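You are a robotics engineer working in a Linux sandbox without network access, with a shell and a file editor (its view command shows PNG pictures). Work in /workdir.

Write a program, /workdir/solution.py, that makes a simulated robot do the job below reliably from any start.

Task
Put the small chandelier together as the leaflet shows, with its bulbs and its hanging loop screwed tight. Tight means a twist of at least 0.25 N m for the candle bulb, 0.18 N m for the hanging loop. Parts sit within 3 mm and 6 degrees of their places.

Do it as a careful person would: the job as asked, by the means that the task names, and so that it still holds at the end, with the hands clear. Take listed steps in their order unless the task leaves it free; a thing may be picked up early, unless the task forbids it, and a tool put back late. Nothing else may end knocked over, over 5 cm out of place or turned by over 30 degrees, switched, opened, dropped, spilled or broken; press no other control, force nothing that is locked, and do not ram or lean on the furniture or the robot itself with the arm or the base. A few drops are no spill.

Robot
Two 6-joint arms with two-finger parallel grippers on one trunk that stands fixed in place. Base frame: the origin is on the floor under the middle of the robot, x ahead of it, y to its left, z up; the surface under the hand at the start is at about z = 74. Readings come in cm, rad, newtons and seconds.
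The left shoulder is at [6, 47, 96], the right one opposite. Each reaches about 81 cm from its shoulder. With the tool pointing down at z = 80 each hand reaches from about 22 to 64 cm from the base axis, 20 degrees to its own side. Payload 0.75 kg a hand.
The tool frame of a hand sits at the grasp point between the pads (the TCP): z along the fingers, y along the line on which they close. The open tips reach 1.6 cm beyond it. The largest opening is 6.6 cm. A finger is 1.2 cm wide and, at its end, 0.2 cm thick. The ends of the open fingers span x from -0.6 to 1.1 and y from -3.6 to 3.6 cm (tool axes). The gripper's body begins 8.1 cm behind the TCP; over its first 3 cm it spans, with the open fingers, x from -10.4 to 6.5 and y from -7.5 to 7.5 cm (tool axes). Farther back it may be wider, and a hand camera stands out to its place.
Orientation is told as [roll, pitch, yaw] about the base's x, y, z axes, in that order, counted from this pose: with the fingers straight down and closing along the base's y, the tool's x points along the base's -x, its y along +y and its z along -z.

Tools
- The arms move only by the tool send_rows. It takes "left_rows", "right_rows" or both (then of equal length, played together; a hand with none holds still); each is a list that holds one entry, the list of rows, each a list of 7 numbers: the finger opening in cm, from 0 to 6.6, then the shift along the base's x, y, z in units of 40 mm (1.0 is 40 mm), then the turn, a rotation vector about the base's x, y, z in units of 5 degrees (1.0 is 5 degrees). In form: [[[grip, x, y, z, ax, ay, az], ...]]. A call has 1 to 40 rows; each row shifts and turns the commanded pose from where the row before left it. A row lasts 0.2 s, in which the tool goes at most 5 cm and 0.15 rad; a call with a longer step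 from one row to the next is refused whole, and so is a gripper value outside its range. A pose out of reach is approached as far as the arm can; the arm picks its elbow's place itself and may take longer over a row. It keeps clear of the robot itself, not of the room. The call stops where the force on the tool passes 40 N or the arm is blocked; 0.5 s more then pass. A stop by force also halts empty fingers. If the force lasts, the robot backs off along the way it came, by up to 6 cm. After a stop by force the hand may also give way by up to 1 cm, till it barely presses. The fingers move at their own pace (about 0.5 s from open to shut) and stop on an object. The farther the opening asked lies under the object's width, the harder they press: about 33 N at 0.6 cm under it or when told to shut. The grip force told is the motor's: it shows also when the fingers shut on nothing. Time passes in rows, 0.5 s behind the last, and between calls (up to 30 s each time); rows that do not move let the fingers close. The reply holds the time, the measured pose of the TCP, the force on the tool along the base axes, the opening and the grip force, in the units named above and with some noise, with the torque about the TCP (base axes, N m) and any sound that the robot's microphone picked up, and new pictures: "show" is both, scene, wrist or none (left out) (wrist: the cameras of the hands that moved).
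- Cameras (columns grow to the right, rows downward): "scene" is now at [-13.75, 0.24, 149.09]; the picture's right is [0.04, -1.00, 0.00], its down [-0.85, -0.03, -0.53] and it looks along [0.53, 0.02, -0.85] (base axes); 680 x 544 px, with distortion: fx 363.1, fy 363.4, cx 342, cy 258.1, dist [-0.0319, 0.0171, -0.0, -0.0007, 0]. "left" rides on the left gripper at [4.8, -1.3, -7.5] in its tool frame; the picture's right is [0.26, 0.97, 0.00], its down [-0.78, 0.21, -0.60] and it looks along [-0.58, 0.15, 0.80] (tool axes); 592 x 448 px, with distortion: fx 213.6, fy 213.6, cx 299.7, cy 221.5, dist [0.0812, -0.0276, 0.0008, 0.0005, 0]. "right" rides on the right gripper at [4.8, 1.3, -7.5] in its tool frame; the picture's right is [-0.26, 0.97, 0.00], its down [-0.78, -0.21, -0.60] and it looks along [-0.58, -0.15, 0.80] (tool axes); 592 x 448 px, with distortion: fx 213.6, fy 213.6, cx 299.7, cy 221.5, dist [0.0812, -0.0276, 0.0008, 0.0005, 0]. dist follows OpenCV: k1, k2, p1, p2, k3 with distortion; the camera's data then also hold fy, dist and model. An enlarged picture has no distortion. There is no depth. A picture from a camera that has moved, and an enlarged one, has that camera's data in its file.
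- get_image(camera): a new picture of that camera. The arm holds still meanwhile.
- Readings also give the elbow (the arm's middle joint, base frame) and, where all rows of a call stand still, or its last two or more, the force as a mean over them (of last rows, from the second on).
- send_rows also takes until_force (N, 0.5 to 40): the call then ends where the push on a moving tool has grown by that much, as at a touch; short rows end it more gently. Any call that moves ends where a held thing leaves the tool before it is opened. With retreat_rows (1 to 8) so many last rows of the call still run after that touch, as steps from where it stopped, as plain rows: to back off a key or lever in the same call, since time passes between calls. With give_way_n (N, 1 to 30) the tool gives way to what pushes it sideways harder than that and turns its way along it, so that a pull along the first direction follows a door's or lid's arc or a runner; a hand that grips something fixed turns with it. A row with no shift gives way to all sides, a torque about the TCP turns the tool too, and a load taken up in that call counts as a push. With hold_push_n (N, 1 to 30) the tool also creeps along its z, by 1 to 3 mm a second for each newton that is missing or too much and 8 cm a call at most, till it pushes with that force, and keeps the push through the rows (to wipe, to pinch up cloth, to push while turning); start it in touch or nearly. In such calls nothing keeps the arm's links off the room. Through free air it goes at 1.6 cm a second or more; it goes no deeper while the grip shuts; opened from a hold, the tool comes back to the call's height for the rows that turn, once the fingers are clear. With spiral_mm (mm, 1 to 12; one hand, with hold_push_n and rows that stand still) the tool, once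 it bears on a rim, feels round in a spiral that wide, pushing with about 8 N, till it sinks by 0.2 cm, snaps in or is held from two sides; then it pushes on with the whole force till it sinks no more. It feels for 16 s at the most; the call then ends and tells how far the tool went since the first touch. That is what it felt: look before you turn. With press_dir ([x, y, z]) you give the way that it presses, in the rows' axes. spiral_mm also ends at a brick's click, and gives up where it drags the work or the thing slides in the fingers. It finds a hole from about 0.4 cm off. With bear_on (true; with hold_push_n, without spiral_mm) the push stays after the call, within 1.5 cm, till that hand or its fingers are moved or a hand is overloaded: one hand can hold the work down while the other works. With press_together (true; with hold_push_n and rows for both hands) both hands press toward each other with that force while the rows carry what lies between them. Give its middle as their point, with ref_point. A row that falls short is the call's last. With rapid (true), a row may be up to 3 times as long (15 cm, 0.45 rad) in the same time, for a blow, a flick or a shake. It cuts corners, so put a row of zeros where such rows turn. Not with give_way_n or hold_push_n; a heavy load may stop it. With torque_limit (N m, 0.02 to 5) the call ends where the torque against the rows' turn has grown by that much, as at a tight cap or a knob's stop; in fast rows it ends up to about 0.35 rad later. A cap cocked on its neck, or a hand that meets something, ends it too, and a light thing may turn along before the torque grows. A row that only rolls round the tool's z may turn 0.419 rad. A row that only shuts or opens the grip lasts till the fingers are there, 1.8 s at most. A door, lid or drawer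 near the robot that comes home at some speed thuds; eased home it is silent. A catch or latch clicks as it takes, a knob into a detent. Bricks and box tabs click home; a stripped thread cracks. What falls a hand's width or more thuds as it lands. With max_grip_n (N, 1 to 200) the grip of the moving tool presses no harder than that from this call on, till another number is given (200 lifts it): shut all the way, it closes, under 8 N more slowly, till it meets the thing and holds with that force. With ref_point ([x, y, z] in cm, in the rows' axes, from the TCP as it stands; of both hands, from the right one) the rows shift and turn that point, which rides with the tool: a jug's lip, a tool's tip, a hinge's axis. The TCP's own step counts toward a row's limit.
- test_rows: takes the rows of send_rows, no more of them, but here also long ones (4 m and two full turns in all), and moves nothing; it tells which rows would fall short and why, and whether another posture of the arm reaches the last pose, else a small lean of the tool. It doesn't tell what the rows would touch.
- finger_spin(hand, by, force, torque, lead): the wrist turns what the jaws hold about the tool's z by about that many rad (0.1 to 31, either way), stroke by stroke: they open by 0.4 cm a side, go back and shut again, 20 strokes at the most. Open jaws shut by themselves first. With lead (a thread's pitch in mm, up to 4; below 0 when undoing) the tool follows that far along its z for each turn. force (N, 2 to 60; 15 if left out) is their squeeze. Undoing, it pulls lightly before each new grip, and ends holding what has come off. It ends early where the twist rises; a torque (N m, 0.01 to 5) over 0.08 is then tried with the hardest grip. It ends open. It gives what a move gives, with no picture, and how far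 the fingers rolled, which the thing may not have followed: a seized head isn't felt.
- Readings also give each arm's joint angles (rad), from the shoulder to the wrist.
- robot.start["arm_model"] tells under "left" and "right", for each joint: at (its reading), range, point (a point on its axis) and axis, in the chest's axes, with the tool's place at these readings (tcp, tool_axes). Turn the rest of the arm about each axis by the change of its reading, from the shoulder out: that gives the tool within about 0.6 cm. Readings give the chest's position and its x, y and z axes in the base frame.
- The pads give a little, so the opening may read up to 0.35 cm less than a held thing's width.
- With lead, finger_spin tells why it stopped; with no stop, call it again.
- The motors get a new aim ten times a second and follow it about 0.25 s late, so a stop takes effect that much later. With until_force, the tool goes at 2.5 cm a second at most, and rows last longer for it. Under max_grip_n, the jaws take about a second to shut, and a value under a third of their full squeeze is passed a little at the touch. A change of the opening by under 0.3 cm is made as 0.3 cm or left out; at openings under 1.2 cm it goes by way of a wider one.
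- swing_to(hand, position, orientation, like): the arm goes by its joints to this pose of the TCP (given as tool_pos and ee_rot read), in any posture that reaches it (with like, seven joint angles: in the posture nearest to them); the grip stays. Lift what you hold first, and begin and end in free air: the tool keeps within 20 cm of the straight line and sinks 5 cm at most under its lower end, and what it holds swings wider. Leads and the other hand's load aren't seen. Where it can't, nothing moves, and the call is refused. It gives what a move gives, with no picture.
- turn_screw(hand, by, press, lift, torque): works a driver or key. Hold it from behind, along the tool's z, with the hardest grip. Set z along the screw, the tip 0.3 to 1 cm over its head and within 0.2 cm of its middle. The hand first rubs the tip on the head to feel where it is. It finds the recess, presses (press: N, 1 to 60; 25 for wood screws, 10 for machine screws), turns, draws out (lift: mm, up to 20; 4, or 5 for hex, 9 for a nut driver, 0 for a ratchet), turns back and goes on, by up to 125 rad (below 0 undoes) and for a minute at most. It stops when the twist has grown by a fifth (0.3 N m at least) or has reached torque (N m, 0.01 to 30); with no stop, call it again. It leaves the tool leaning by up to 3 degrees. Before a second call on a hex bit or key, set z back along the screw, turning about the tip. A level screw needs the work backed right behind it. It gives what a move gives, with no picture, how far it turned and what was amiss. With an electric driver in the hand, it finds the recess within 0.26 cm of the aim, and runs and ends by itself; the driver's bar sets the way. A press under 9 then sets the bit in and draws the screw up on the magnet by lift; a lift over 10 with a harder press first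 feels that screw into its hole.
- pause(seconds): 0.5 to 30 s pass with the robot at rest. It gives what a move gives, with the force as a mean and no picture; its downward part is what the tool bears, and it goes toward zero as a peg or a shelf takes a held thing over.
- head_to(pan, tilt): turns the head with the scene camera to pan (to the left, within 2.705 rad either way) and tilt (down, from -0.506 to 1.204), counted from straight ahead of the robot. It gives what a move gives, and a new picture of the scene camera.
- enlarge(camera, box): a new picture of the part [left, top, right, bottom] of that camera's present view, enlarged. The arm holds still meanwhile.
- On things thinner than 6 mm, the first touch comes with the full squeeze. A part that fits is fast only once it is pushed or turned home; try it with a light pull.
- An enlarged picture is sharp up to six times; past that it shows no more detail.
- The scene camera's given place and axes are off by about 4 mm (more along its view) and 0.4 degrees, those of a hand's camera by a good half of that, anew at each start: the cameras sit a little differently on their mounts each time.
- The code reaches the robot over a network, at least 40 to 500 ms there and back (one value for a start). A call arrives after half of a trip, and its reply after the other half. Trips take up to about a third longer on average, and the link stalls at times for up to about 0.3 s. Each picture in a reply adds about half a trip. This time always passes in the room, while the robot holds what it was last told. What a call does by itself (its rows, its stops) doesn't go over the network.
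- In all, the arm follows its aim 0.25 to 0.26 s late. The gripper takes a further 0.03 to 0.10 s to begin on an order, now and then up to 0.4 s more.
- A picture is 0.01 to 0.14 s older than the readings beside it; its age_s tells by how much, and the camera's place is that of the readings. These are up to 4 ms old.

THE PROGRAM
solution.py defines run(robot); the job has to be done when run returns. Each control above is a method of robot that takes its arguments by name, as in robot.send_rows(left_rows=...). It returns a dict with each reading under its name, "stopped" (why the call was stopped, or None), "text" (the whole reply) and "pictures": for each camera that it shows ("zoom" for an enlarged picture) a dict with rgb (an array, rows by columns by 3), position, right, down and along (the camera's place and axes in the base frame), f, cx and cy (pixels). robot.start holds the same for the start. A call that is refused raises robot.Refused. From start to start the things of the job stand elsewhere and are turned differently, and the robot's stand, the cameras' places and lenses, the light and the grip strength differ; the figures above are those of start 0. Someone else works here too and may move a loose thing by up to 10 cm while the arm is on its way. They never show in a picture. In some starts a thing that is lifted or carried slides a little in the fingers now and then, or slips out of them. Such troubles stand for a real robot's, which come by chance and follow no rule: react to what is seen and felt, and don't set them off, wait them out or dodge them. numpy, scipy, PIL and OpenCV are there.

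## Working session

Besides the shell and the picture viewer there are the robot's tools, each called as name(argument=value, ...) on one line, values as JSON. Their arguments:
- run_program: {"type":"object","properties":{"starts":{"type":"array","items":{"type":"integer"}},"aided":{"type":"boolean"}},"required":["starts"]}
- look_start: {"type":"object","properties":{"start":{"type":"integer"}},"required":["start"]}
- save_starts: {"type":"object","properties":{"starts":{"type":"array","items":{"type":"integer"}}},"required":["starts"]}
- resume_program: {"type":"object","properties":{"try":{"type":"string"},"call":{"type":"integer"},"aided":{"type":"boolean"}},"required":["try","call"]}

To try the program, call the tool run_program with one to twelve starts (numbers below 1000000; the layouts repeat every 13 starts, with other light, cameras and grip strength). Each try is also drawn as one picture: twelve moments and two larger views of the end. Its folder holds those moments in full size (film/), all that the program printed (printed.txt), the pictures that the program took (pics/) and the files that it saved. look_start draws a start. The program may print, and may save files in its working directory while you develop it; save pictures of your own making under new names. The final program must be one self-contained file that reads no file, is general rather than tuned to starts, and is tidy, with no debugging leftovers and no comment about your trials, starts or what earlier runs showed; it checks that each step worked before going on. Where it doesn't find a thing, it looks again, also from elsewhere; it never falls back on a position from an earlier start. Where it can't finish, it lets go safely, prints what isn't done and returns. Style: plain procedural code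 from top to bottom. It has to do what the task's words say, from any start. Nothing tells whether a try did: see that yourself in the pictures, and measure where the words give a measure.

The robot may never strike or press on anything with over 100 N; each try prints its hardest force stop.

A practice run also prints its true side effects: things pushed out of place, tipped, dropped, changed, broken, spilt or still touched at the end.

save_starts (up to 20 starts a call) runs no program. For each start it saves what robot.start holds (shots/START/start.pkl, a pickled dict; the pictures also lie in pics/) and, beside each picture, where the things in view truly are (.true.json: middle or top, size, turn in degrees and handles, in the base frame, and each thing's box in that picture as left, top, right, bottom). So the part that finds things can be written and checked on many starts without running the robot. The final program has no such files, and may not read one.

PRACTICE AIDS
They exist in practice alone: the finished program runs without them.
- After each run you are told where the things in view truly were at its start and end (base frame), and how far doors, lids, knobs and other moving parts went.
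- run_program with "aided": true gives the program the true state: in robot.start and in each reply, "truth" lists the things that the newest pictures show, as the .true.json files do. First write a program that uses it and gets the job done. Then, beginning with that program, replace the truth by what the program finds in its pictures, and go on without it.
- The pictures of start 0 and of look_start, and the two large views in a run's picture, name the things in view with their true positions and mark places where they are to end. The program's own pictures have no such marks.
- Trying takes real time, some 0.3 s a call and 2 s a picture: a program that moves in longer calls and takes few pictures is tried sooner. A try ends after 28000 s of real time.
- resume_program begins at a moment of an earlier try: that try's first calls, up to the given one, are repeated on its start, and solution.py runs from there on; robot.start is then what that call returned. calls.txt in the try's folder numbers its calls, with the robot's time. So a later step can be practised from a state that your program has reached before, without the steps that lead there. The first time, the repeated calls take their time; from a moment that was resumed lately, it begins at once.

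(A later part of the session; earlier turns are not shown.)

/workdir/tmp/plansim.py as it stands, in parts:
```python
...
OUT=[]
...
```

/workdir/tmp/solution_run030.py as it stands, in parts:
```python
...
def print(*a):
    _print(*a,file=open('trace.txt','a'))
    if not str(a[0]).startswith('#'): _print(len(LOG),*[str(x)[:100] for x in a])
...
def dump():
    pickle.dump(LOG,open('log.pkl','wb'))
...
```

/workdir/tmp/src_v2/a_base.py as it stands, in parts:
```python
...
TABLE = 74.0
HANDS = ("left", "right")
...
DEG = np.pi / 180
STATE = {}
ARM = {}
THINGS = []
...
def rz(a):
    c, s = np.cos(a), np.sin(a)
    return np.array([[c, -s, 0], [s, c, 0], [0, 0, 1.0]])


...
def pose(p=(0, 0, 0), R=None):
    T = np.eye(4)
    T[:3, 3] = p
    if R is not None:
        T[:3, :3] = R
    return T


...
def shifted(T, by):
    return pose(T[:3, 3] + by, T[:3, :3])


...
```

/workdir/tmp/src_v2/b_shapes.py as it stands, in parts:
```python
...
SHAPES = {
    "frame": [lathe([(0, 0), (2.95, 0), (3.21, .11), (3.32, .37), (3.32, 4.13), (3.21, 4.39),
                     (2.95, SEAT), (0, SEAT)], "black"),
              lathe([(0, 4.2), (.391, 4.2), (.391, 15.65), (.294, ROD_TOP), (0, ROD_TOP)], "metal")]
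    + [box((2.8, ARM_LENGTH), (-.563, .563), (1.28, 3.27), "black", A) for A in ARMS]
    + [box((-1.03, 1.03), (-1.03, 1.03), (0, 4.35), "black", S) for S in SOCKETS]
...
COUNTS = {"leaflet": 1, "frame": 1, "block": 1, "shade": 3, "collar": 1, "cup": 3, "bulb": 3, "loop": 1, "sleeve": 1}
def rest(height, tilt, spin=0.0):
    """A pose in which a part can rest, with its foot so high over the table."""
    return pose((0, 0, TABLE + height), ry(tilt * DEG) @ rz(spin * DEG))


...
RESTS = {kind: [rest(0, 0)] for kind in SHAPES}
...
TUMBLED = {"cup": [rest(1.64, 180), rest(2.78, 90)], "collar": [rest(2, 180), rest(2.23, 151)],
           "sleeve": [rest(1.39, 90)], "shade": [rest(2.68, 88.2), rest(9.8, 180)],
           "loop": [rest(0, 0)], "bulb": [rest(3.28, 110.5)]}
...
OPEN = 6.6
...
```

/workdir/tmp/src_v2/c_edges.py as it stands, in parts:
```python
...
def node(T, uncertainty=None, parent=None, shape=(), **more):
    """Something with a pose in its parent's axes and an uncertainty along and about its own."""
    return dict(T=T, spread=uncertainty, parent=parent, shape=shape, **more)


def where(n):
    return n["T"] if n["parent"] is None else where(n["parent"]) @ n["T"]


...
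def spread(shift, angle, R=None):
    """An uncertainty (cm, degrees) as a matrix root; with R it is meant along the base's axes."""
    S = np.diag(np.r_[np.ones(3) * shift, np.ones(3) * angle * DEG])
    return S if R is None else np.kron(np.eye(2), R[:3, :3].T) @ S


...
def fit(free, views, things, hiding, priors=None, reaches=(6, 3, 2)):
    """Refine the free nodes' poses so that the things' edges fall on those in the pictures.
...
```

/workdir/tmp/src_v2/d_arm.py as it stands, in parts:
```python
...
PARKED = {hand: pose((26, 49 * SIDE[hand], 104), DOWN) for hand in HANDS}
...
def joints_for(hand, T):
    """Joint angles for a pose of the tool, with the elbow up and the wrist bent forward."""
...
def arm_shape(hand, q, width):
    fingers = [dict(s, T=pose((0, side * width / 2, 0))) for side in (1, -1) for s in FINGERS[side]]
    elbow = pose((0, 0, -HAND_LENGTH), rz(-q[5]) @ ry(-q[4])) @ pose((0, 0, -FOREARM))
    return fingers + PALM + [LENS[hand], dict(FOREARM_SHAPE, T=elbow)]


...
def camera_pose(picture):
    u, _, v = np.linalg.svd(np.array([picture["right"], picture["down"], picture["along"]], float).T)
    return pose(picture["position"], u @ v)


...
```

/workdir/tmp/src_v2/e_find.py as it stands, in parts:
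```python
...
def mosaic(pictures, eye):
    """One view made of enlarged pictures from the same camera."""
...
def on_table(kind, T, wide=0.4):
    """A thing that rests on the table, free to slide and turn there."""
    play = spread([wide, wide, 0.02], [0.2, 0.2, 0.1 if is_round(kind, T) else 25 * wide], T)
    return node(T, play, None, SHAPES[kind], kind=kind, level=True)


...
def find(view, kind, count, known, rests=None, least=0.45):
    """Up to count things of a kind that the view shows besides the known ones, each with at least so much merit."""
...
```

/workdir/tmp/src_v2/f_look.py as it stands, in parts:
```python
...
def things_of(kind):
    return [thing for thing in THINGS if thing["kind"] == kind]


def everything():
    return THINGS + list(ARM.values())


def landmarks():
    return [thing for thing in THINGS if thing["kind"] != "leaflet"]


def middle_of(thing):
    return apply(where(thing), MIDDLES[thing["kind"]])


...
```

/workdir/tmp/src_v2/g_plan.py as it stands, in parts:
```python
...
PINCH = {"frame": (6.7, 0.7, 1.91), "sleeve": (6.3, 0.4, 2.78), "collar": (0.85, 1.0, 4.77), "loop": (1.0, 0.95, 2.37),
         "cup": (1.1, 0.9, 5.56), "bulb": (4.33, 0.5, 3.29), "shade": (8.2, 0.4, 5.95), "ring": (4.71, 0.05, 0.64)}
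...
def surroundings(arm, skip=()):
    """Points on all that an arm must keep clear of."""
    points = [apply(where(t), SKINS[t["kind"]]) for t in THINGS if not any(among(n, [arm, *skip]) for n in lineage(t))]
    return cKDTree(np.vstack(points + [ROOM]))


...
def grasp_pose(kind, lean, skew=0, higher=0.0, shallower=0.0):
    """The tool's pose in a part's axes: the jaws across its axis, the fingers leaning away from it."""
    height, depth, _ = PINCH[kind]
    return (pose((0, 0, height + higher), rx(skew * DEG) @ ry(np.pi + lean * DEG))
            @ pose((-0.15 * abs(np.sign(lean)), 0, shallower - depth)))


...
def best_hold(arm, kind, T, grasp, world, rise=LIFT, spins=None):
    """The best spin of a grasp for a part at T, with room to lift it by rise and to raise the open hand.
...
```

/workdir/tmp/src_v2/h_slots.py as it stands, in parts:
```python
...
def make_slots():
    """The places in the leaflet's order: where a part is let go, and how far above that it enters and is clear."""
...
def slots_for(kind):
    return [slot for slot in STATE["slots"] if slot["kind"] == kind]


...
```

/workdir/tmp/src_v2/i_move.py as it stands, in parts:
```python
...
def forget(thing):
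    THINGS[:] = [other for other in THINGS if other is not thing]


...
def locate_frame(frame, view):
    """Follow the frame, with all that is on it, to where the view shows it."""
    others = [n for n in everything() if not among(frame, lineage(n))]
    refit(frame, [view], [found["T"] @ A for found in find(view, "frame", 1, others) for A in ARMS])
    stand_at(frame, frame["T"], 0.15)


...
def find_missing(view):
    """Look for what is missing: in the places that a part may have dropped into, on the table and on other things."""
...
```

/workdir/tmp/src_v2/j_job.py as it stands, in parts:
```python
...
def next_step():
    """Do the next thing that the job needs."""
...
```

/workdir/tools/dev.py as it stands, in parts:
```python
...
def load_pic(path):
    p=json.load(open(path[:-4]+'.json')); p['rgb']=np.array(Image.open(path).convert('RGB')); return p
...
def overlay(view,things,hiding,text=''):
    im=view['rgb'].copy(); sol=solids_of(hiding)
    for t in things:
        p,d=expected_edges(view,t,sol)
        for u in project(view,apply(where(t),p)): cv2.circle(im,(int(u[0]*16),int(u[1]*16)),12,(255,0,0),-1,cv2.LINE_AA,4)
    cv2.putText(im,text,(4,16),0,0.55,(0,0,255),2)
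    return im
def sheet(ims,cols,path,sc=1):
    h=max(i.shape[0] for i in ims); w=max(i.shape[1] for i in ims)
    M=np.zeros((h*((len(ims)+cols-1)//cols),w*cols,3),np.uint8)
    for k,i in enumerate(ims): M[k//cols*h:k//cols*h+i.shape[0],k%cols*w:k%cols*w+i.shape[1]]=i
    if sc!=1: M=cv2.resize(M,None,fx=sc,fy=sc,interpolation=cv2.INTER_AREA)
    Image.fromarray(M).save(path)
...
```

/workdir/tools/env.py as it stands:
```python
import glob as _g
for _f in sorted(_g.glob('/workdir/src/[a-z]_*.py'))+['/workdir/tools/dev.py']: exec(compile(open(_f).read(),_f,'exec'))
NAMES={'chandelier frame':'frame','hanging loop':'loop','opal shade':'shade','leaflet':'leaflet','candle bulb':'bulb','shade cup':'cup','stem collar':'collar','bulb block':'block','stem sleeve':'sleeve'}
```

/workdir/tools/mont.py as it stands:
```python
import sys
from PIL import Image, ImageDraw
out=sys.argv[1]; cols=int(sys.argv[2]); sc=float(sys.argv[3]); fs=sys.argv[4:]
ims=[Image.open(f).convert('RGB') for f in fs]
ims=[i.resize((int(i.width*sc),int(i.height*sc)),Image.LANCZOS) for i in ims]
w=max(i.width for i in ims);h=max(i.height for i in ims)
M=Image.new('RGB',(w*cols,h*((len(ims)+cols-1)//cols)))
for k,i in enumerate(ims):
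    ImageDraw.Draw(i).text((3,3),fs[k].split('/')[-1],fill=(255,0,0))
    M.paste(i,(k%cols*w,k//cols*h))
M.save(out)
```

```bash
cd /workdir; sed -n '70,133p' runs/032_start194/calls.txt | awk '{printf "%s:%s:%s ", $1,$2,substr($4,1,5)}'; echo; ls runs/032_start194/pics/*.png | xargs -n1 basename | tr '\n' ' '; echo; tail -62 runs/032_start5008/calls.txt | awk '{printf "%s:%s:%s ", $1,$2,substr($4,1,5)}'; echo; ls runs/032_start5008/pics/*.png | xargs -n1 basename | tail -36 | tr '\n' ' '; cat tmp/plansim.py; sed -n 1,36p tools/dev.py
```

```text
70:139.8:send_ 71:140.8:send_ 72:145.7:send_ 73:146.8:send_ 74:147.9:send_ 75:149.0:send_ 76:150.1:send_ 77:151.2:send_ 78:152.2:send_ 79:153.4:send_ 80:154.6:send_ 81:155.6:send_ 82:156.8:send_ 83:158.3:send_ 84:160.6:send_ 85:161.0:get_i 86:161.6:enlar 87:166.4:send_ 88:167.5:swing 89:173.4:send_ 90:173.7:get_i 91:175.8:send_ 92:177.7:send_ 93:178.8:send_ 94:179.8:send_ 95:180.9:send_ 96:181.9:send_ 97:183.1:send_ 98:184.9:send_ 99:186.5:send_ 100:188.0:send_ 101:189.2:send_ 102:190.3:send_ 103:191.6:send_ 104:192.7:swing 105:198.4:send_ 106:199.5:swing 107:199.9:enlar 108:200.4:enlar 109:200.9:enlar 110:231.0:enlar 111:231.6:enlar 112:232.2:enlar 113:262.0:enlar 114:262.6:enlar 115:263.1:enlar 116:285.6:enlar 117:286.1:enlar 118:286.7:enlar 119:310.1:enlar 120:310.6:enlar 121:311.2:enlar 122:331.7:enlar 123:332.2:enlar 124:332.8:enlar 125:360.8:enlar 126:361.3:enlar 127:361.9:enlar 128:385.2:enlar 129:385.8:enlar 130:386.3:enlar 131:407.7:enlar 132:408.3:enlar 133:408.8:enlar 
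000_left.png 000_right.png 000_scene.png 003_scene.png 004_zoom.png 005_zoom.png 006_zoom.png 009_left.png 011_left.png 014_left.png 017_left.png 018_zoom.png 022_right.png 025_right.png 027_right.png 030_right.png 031_zoom.png 036_left.png 059_left.png 060_zoom.png 063_left.png 072_left.png 073_zoom.png 075_left.png 076_zoom.png 104_left.png 105_zoom.png 110_right.png 130_zoom.png 131_zoom.png 132_zoom.png 133_zoom.png 135_zoom.png 136_zoom.png 137_zoom.png 139_zoom.png 140_zoom.png 141_zoom.png 143_zoom.png 144_zoom.png 145_zoom.png 147_zoom.png 148_zoom.png 149_zoom.png 151_zoom.png 152_zoom.png 153_zoom.png 155_zoom.png 156_zoom.png 157_zoom.png 159_zoom.png 160_zoom.png 161_zoom.png 163_zoom.png 164_zoom.png 
384:598.4:send_ 385:598.6:get_i 386:600.6:send_ 387:601.6:send_ 388:603.3:send_ 389:604.2:send_ 390:605.2:send_ 391:606.9:send_ 392:608.4:send_ 393:613.3:send_ 394:613.5:get_i 395:613.9:enlar 396:615.9:send_ 397:616.1:get_i 398:616.5:enlar 399:617.9:send_ 400:618.9:send_ 401:619.8:send_ 402:620.7:send_ 403:621.6:send_ 404:622.6:send_ 405:624.5:send_ 406:625.5:send_ 407:626.4:send_ 408:627.3:send_ 409:628.2:send_ 410:629.1:send_ 411:630.1:send_ 412:631.6:send_ 413:632.9:send_ 414:635.0:send_ 415:635.4:get_i 416:635.7:enlar 417:669.9:send_ 418:670.9:swing 419:671.1:enlar 420:671.4:enlar 421:671.8:enlar 422:702.1:enlar 423:702.4:enlar 424:702.8:enlar 425:733.1:enlar 426:733.4:enlar 427:733.7:enlar 428:764.0:enlar 429:764.4:enlar 430:764.7:enlar 431:795.0:enlar 432:795.4:enlar 433:795.7:enlar 434:826.0:enlar 435:826.4:enlar 436:826.7:enlar 437:857.0:enlar 438:857.3:enlar 439:857.7:enlar 440:888.0:enlar 441:888.3:enlar 442:888.6:enlar 443:919.0:enlar 444:919.3:enlar 445:919.6:enlar 
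424_zoom.png 425_zoom.png 427_left.png 437_left.png 438_zoom.png 440_left.png 441_zoom.png 458_left.png 459_zoom.png 463_zoom.png 464_zoom.png 465_zoom.png 466_zoom.png 467_zoom.png 468_zoom.png 469_zoom.png 471_zoom.png 472_zoom.png 473_zoom.png 474_zoom.png 475_zoom.png 476_zoom.png 478_zoom.png 479_zoom.png 480_zoom.png 481_zoom.png 482_zoom.png 483_zoom.png 485_zoom.png 486_zoom.png 487_zoom.png 488_zoom.png 489_zoom.png 490_zoom.png 492_zoom.png 493_zoom.png exec(open('tools/env.py').read())
OUT=[]
def lean_of(g): return int(round(np.arctan2(g[2,0],-g[2,2])/DEG))
def hop(arm,T,width,skip=()):
    q=joints_to(arm,T); arm['width']=width; w=route(arm,arm['q'],q,width,surroundings(arm,skip),load_of(arm))
    if w is None: OUT.append('NOROUTE')
    arm['q']=q; arm['T']=pose_at(arm,q); arm['shape']=arm_shape(arm['hand'],q,width)
def carry(m):
    thing,arm,grasp,place,there=[m[k] for k in('thing','arm','grasp','place','there')]
    o=ARM[OTHER[arm['hand']]]
    if travel_length(o['q'],joints_for(o['hand'],PARKED[o['hand']]))>5: hop(o,PARKED[o['hand']],OPEN)
    k=thing['kind']; W=surroundings(arm,[thing]); a=where(thing)@grasp; b=place['T']@there; op=opening_for(k,grasp)
    c=[clearance(arm,joints_to(arm,T),op,W) for T in (a,b)]; Q=np.array([joints_to(arm,T) for T in(a,b,shifted(b,place.get('rise',1.5)*UP))]).min(0)
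    OUT.append('%s%s%d%s%s%s%s%s'%(k[:2],arm['hand'][0].upper(),lean_of(grasp),'' if 'slot' in place else '>%d,%d'%tuple(place['T'][:2,3]),'[c%.1f,%.1f]'%tuple(c) if min(c)<.3 else '','[e%.2f]'%Q[2] if Q[2]<.6 else '','[w%.2f]'%Q[4] if Q[4]<.3 else '','[SKEW%.1f]'%grasp[2,1] if abs(grasp[2,1])>.1 else ''))
    hop(arm,stand_off(a),op); arm['q']=joints_to(arm,shifted(a,LIFT*UP)); arm['T']=pose_at(arm,arm['q']); thing.update(parent=arm,T=inverse(grasp))
    hop(arm,shifted(b,place.get('rise',LIFT)*UP),PINCH[k][2]); thing.update(parent=None,T=place['T'],slot=place.get('slot'))
    arm['q']=joints_to(arm,stand_off(b)); arm['T']=pose_at(arm,arm['q'])
def drag(m):
    m['thing']['T']=m['place']['T']; hub,yaw=flat(m['place']['T']); OUT.append('DRAG%s%d(%.0f,%.0f,%.0f)'%(m['arm']['hand'][0].upper(),lean_of(m['tools'][0]),hub.real,hub.imag,wrap(3*(yaw-np.pi))/3/DEG))
def screw_home(slot): part_in(slot)['tight']=True
for n in sys.argv[1:]:
    THINGS[:]=[on_table(k,T) for k,T in pickle.load(open('tmp/lay%s.pkl'%n,'rb'))]; OUT.clear(); t0=time.time()
    for h in HANDS:
        q=joints_for(h,PARKED[h]); ARM[h]=node(PARKED[h],None,None,arm_shape(h,q,OPEN),hand=h,q=q,error=np.zeros(18),drift=np.zeros(6),width=OPEN)
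    STATE.update(slots=make_slots(),troubles=0,tried=[])
    try:
        while len(OUT)<34 and undone(): next_step()
    except Trouble as e: OUT.append('TROUBLE '+str(e))
    print(n,'%.0fs'%(time.time()-t0),len(OUT),' '.join(OUT),flush=True)
import json,glob,pickle,sys,time
from PIL import Image
np.set_printoptions(precision=2,suppress=True,linewidth=200)
def load_pic(path):
    p=json.load(open(path[:-4]+'.json')); p['rgb']=np.array(Image.open(path).convert('RGB')); return p
def cam_pose(p):
    R=np.array([p['right'],p['down'],p['along']]).T
    u,_,v=np.linalg.svd(R)
    return pose(p['position'],u@v)
def overlay(view,things,hiding,text=''):
    im=view['rgb'].copy(); sol=solids_of(hiding)
    for t in things:
        p,d=expected_edges(view,t,sol)
        for u in project(view,apply(where(t),p)): cv2.circle(im,(int(u[0]*16),int(u[1]*16)),12,(255,0,0),-1,cv2.LINE_AA,4)
    cv2.putText(im,text,(4,16),0,0.55,(0,0,255),2)
    return im
def sheet(ims,cols,path,sc=1):
    h=max(i.shape[0] for i in ims); w=max(i.shape[1] for i in ims)
    M=np.zeros((h*((len(ims)+cols-1)//cols),w*cols,3),np.uint8)
    for k,i in enumerate(ims): M[k//cols*h:k//cols*h+i.shape[0],k%cols*w:k%cols*w+i.shape[1]]=i
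    if sc!=1: M=cv2.resize(M,None,fx=sc,fy=sc,interpolation=cv2.INTER_AREA)
    Image.fromarray(M).save(path)
def load_ck(run,n):
    S,A,T,_=pickle.load(open(glob.glob('/workdir/runs/%s*/ck%04d.pkl'%(run,n))[0],'rb')); STATE.update(dict(dict(troubles=0,tried=[]),**S)); ARM.update(A); THINGS[:]=T
def trace(*a): pass
def replay(run,n,hand):
    """views taken just before call n (hand view, maybe zoom), with the arm set to the readings then"""
    d=glob.glob('/workdir/runs/%s*'%run)[0]; L=pickle.load(open(d+'/log.pkl','rb')); pics=sorted(glob.glob(d+'/pics/*.png'),key=lambda p:int(p.split('/')[-1].split('_')[0]))
    shots=[i+1 for i,e in enumerate(L) if e and e[0] in('get_image','enlarge','head_to')]; m=dict(zip(shots[::-1],pics[::-1]))
    k=n
    while k in m: k-=1
    note(L[k-1][2]); arm=ARM[hand]
    return arm,[make_view(load_pic(m[i]),arm['eye'] if L[i-1][1]['camera']!='scene' else node(STATE['head']['T'],spread(.1,.08))) for i in range(k+1,n+1)]
def fmt(x): return '[%.2f %.2f %.2f|%.1f %.1f %.1f]'%(*x[:3],*(x[3:]/DEG))
def last_ck(run): load_ck(run,int(sorted(glob.glob('/workdir/runs/%s*/ck*'%run))[-1][-8:-4]))
class Done(Exception): pass
```

```bash
cd /workdir && A=runs/032_start194/pics; B=runs/032_start5008/pics; python tools/mont.py tmp/m.png 3 0.75 $A/110_right.png $A/131_zoom.png $A/163_zoom.png $B/463_zoom.png $B/464_zoom.png $B/465_zoom.png; python tools/ends.py 032 | cut -c1-200
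```

```text
181 [(785, '1121.3')] []
194 [(107, '199.9')] ['stopped in row 1 (right hand): the held thing left ', 'found no way to get a collar to its place', 'found no way to get a collar to its place', 'found no way to get a collar to 
005 [(93, '161.0'), (849, '1231.1')] ['stopped in row 3 (left hand): the held thing left t']
006 [(340, '461.9'), (386, '525.5'), (895, '1246.7')] ['stopped in row 4 (left hand): the held thing left t', 'the jaws missed the cup']
007 [(792, '1152.6'), (833, '1210.0')] ['the shade or a thing near it is not where it was']
008 [(381, '590.5'), (419, '671.1')] ['stopped in row 11 (left hand): the held thing left ', 'found no way to get a cup to its place', 'found no way to get a cup to its place', 'found no way to get a 
009 [(33, '85.9'), (830, '1493.9')] ['the shade or a thing near it is not where it was']
011 [(75, '140.7'), (913, '1387.3')] ['stopped in row 3 (left hand): the held thing left t']
013 [(122, '211.5'), (955, '1328.3')] ['the sleeve does not sit in its place']
014 [(38, '87.3'), (87, '170.1'), (870, '1413.7'), (966, '1555.9')] ['the jaws missed the cup', 'stopped in row 1 (left hand): the held thing left t', 'the shade cannot be lined up with its place']
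015 [(191, '298.3'), (851, '1227.2')] ['the collar or a thing near it is not where it was']
016 [(849, '1158.3')] []
```

View /workdir/tmp/m.png

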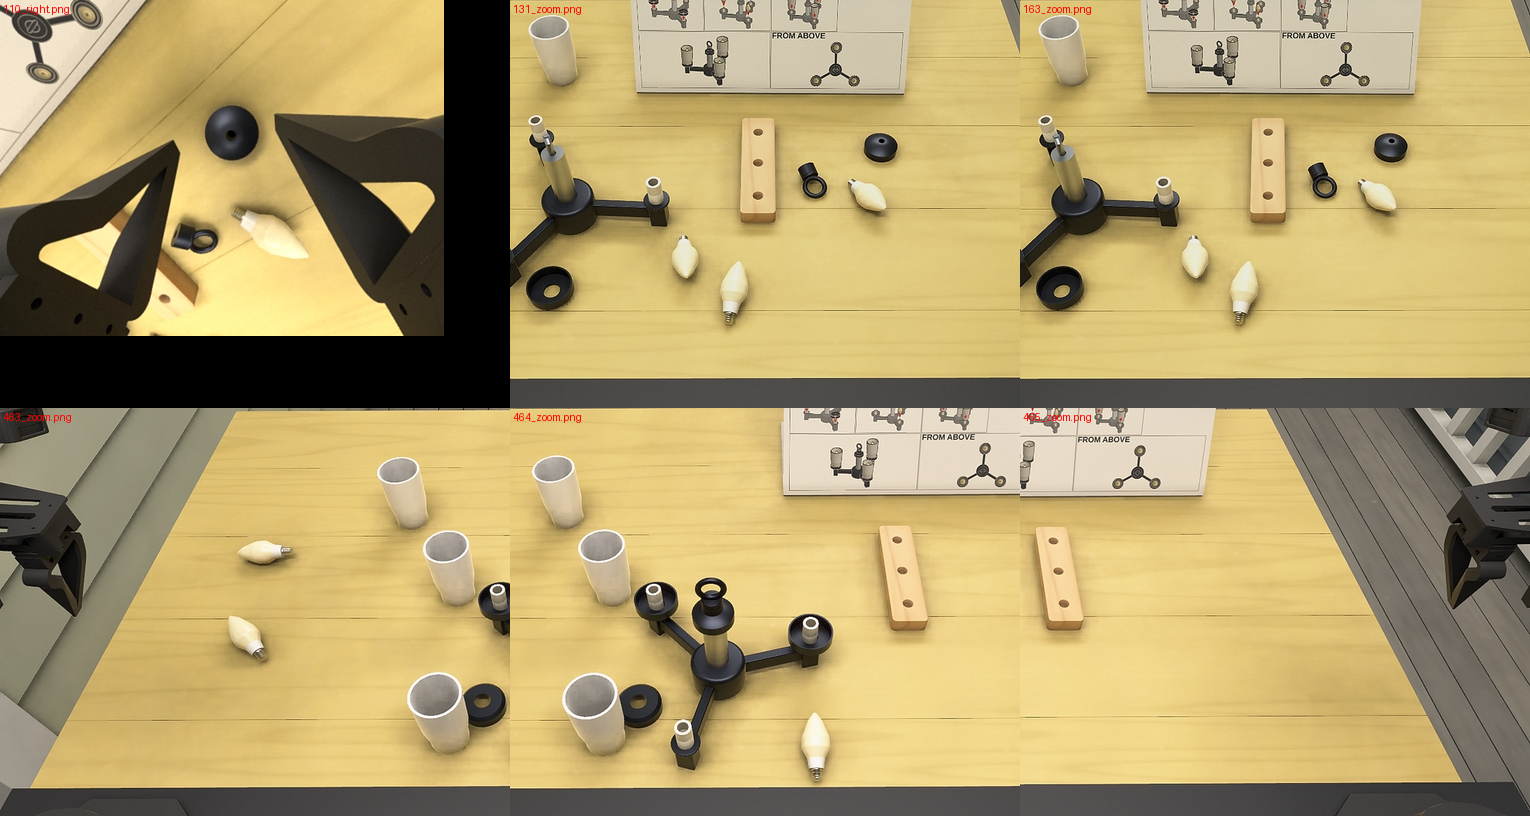

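```bash
cd /workdir && cat > tools/scene.py <<'EOF'
# rebuild a state from a final-build run's pictures alone
def parked():
    for h in HANDS:
        q=joints_for(h,PARKED[h]); ARM[h]=node(PARKED[h],None,None,arm_shape(h,q,OPEN),hand=h,q=q,error=np.zeros(18),drift=np.zeros(6),width=OPEN)
def first_look(run):
    d='/workdir/runs/%s/pics/'%run; parked(); THINGS[:]=[]; STATE.update(slots=make_slots(),troubles=0,tried=[])
    P=[load_pic(d+'%03d_zoom.png'%i) for i in (4,5,6)]
    head=STATE['head']=node(camera_pose(P[0])); given=head['T']; head['spread']=spread([0.01,0.01,0.6],[0.4,0.4,0.01],given)
    v=mosaic(P,head)
    for kind,count in COUNTS.items():
        THINGS.extend(find(v,kind,count,everything()))
        if kind in('shade','sleeve'): fit([head]+landmarks(),[v],landmarks(),everything(),[given]+[t['T'] for t in landmarks()])
    return lambda n: mosaic([load_pic(p) for p in sorted(glob.glob(d+'*_zoom.png')) if int(p.split('/')[-1][:3])>=n][:3],head)
def show():
    for t in THINGS: print(t['kind'],middle_of(t),'tilt %.0f'%(np.arccos(np.clip(where(t)[2,2],-1,1))/DEG),'%.2f'%t.get('merit',0),t.get('level'),'slot' in t)
EOF
cat > tmp/d194.py <<'EOF'
exec(open('tools/env.py').read()); exec(open('tools/scene.py').read())
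ov=first_look('032_start194'); v=ov(130)
fr=things_of('frame')[0]; locate_frame(fr,v)
things_of('sleeve')[0].update(parent=fr,T=STATE['slots'][0]['T'],slot=STATE['slots'][0],level=False)
c0=things_of('collar')[0]; print('before',middle_of(c0)); forget(c0); find_missing(v); show()
pickle.dump((STATE,ARM,THINGS,0),open('runs/032_start194/ck0109.pkl','wb'))
c=things_of('collar')[0]; others=[n for n in everything() if n is not c]
for T in RESTS['collar']+TUMBLED['collar']:
    for t in find(v,'collar',1,others,[T],0.1): print(T[2,2],middle_of(t),t['merit'],t['found'],t['sighted'])
sheet([overlay(v,THINGS,everything())],1,'tmp/m.png')
EOF
OMP_NUM_THREADS=1 python tmp/d194.py
```

```text
before [ 57.34 -17.14  75.  ]
leaflet [69.29 -0.93 87.25] tilt 0 0.92 True False
frame [44.98 25.76 81.9 ] tilt 0 0.89 True False
block [52.93  0.73 75.06] tilt 0 0.83 True False
shade [43.38 45.54 78.9 ] tilt 0 0.93 True False
shade [44.03 56.48 78.9 ] tilt 0 0.93 True False
shade [73.36 32.21 78.9 ] tilt 0 0.86 True False
cup [33.09 26.49 74.82] tilt 0 0.84 True False
cup [69.12 45.63 74.82] tilt 0 0.83 True False
cup [53.06 42.48 74.82] tilt 0 0.82 True False
bulb [37.41  9.99 75.57] tilt 74 0.86 True False
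bulb [32.06  3.65 75.56] tilt 74 0.78 True False
bulb [ 47.57 -14.2   75.56] tilt 74 0.76 True False
loop [50.41 -6.9  74.92] tilt 106 0.83 True False
sleeve [44.98 25.76 82.56] tilt 0 0.89 False True
collar [ 56.54 -16.98  75.  ] tilt 180 0.79 True False
1.0 [ 57.29 -17.16  75.  ] 0.78562164 30 30
-1.0 [ 56.54 -16.98  75.  ] 0.79260033 31 31
-0.8746197071393957 [ 56.42 -16.79  75.36] 0.47041604 18 31
```

```bash
cd /workdir && cat > tmp/d5008.py <<'EOF'
exec(open('tools/env.py').read()); exec(open('tools/scene.py').read())
ov=first_look('032_start5008'); v=ov(463)
THINGS[:]=[t for t in THINGS if t['kind'] in('frame','leaflet','block','shade')]
fr=things_of('frame')[0]
def put(s): THINGS.append(node(s['T'],None,fr,SHAPES[s['kind']],kind=s['kind'],slot=s,tight=True))
for s in STATE['slots'][:3]: put(s)
locate_frame(fr,v)
for s in slots_for('cup'): s['begun']=True
find_missing(v); show()
pickle.dump((STATE,ARM,THINGS,0),open('runs/032_start5008/ck0421.pkl','wb'))
EOF
OMP_NUM_THREADS=1 python tmp/d5008.py; B=runs/032_start5008/pics; ls $B/*.png | xargs -n1 basename | sed -n '/^39/,/^463/p' | tr '\n' ' '; python tools/mont.py tmp/m2.png 4 0.55 $B/424_zoom.png $B/427_left.png $B/437_left.png $B/438_zoom.png $B/440_left.png $B/441_zoom.png $B/458_left.png $B/459_zoom.png
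```

```text
leaflet [ 71.03 -23.84  87.25] tilt 0 0.74 True False
frame [36.2   5.82 81.9 ] tilt 0 0.83 True False
block [ 53.03 -19.35  75.07] tilt 0 0.77 True False
shade [50.53 21.22 78.9 ] tilt 0 0.92 True False
shade [27.86 19.23 78.9 ] tilt 0 0.90 True False
shade [65.78 30.33 78.9 ] tilt 0 0.86 True False
sleeve [36.2   5.82 82.56] tilt 0 0.00 None True
collar [36.2   5.82 87.56] tilt 0 0.00 None True
loop [36.2   5.82 91.71] tilt 0 0.00 None True
cup [39.24 -5.67 79.4 ] tilt 1 0.00 None True
cup [44.66 14.07 79.38] tilt 1 0.00 None True
cup [31.91 15.52 74.82] tilt 180 0.80 True False
bulb [57.22 50.1  75.64] tilt 90 0.80 True False
bulb [41.66 47.8  75.56] tilt 74 0.80 True False
bulb [25.85 -5.97 75.56] tilt 74 0.73 True False
```

View /workdir/tmp/m2.png

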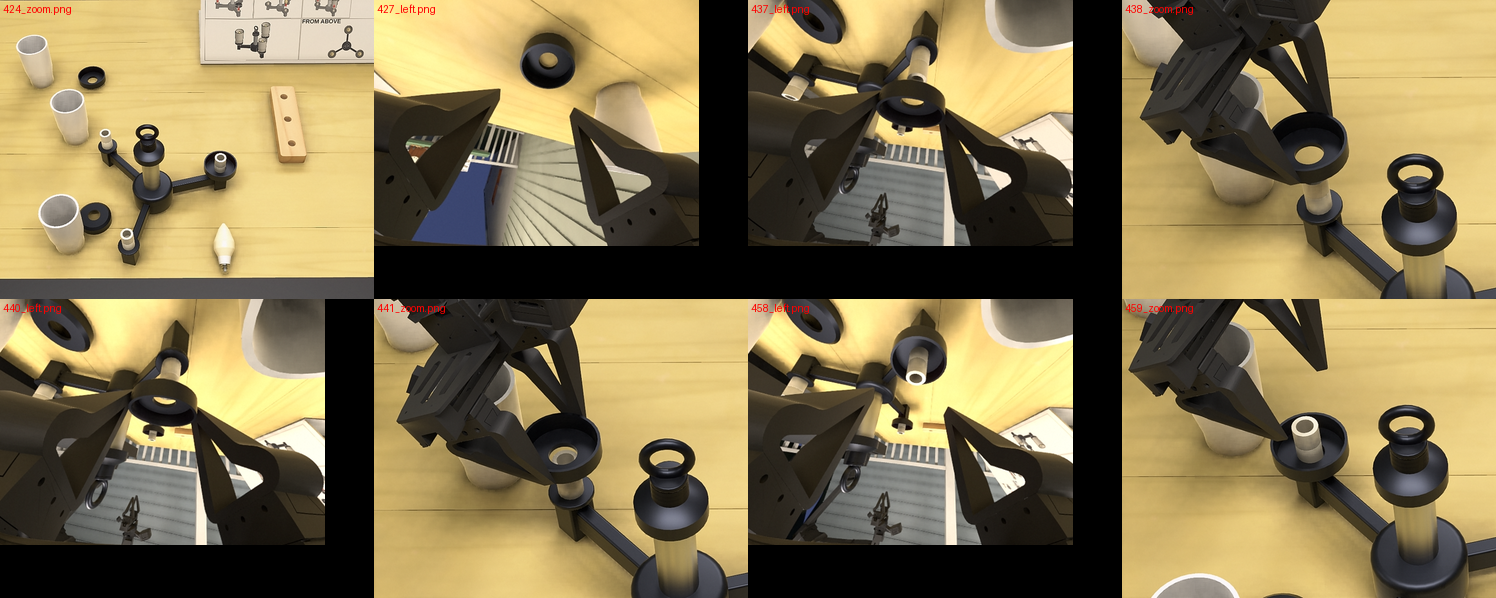

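```bash
cd /workdir && sed -n '1,/^def screw_home/p' tmp/plansim.py > tools/psim.py && cat > tmp/tumble.py <<'EOF'
exec(open('tools/psim.py').read()); exec(open('tools/scene.py').read())
def stage(kind,hub=(36,5),yaw=165):
    parked(); STATE.update(slots=make_slots(),troubles=0,tried=[]); OUT.clear()
    fr=on_table('frame',pose((*hub,TABLE),rz(yaw*DEG)))
    THINGS[:]=[fr]+[on_table(k,T) for k,T in pickle.load(open('tmp/lay3.pkl','rb')) if k in('leaflet','block')]
    for s in STATE['slots']:
        if s['kind']==kind: break
        THINGS.append(node(s['T'],None,fr,SHAPES[s['kind']],kind=s['kind'],slot=s,tight=True))
if __name__=='__main__':
  for kind in sys.argv[1:]:
    for T in TUMBLED[kind]:
        for spot in((40,35),):
            stage(kind); t=on_table(kind,shifted(T,(*spot,0))); THINGS.append(t); t0=time.time()
            try:
                while len(OUT)<8 and not t.get('slot'): next_step()
            except Trouble as e: OUT.append('TROUBLE')
            print(kind,'tilt %.0f'%(np.arccos(T[2,2])/DEG),'%.0fs'%(time.time()-t0),' '.join(OUT),flush=True)
EOF
export OMP_NUM_THREADS=1; python tmp/tumble.py cup collar sleeve & python tmp/tumble.py shade loop bulb; wait
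```

```text
shade tilt 88 1s shL-64
shade tilt 180 8s shL133>42,44 shL64
loop tilt 0 1s loL0
bulb tilt 110 1s buL-75
cup tilt 180 133s TROUBLE
cup tilt 90 1s cuL-55
collar tilt 180 48s TROUBLE
collar tilt 151 2s TROUBLE
sleeve tilt 90 0s slL-55
```

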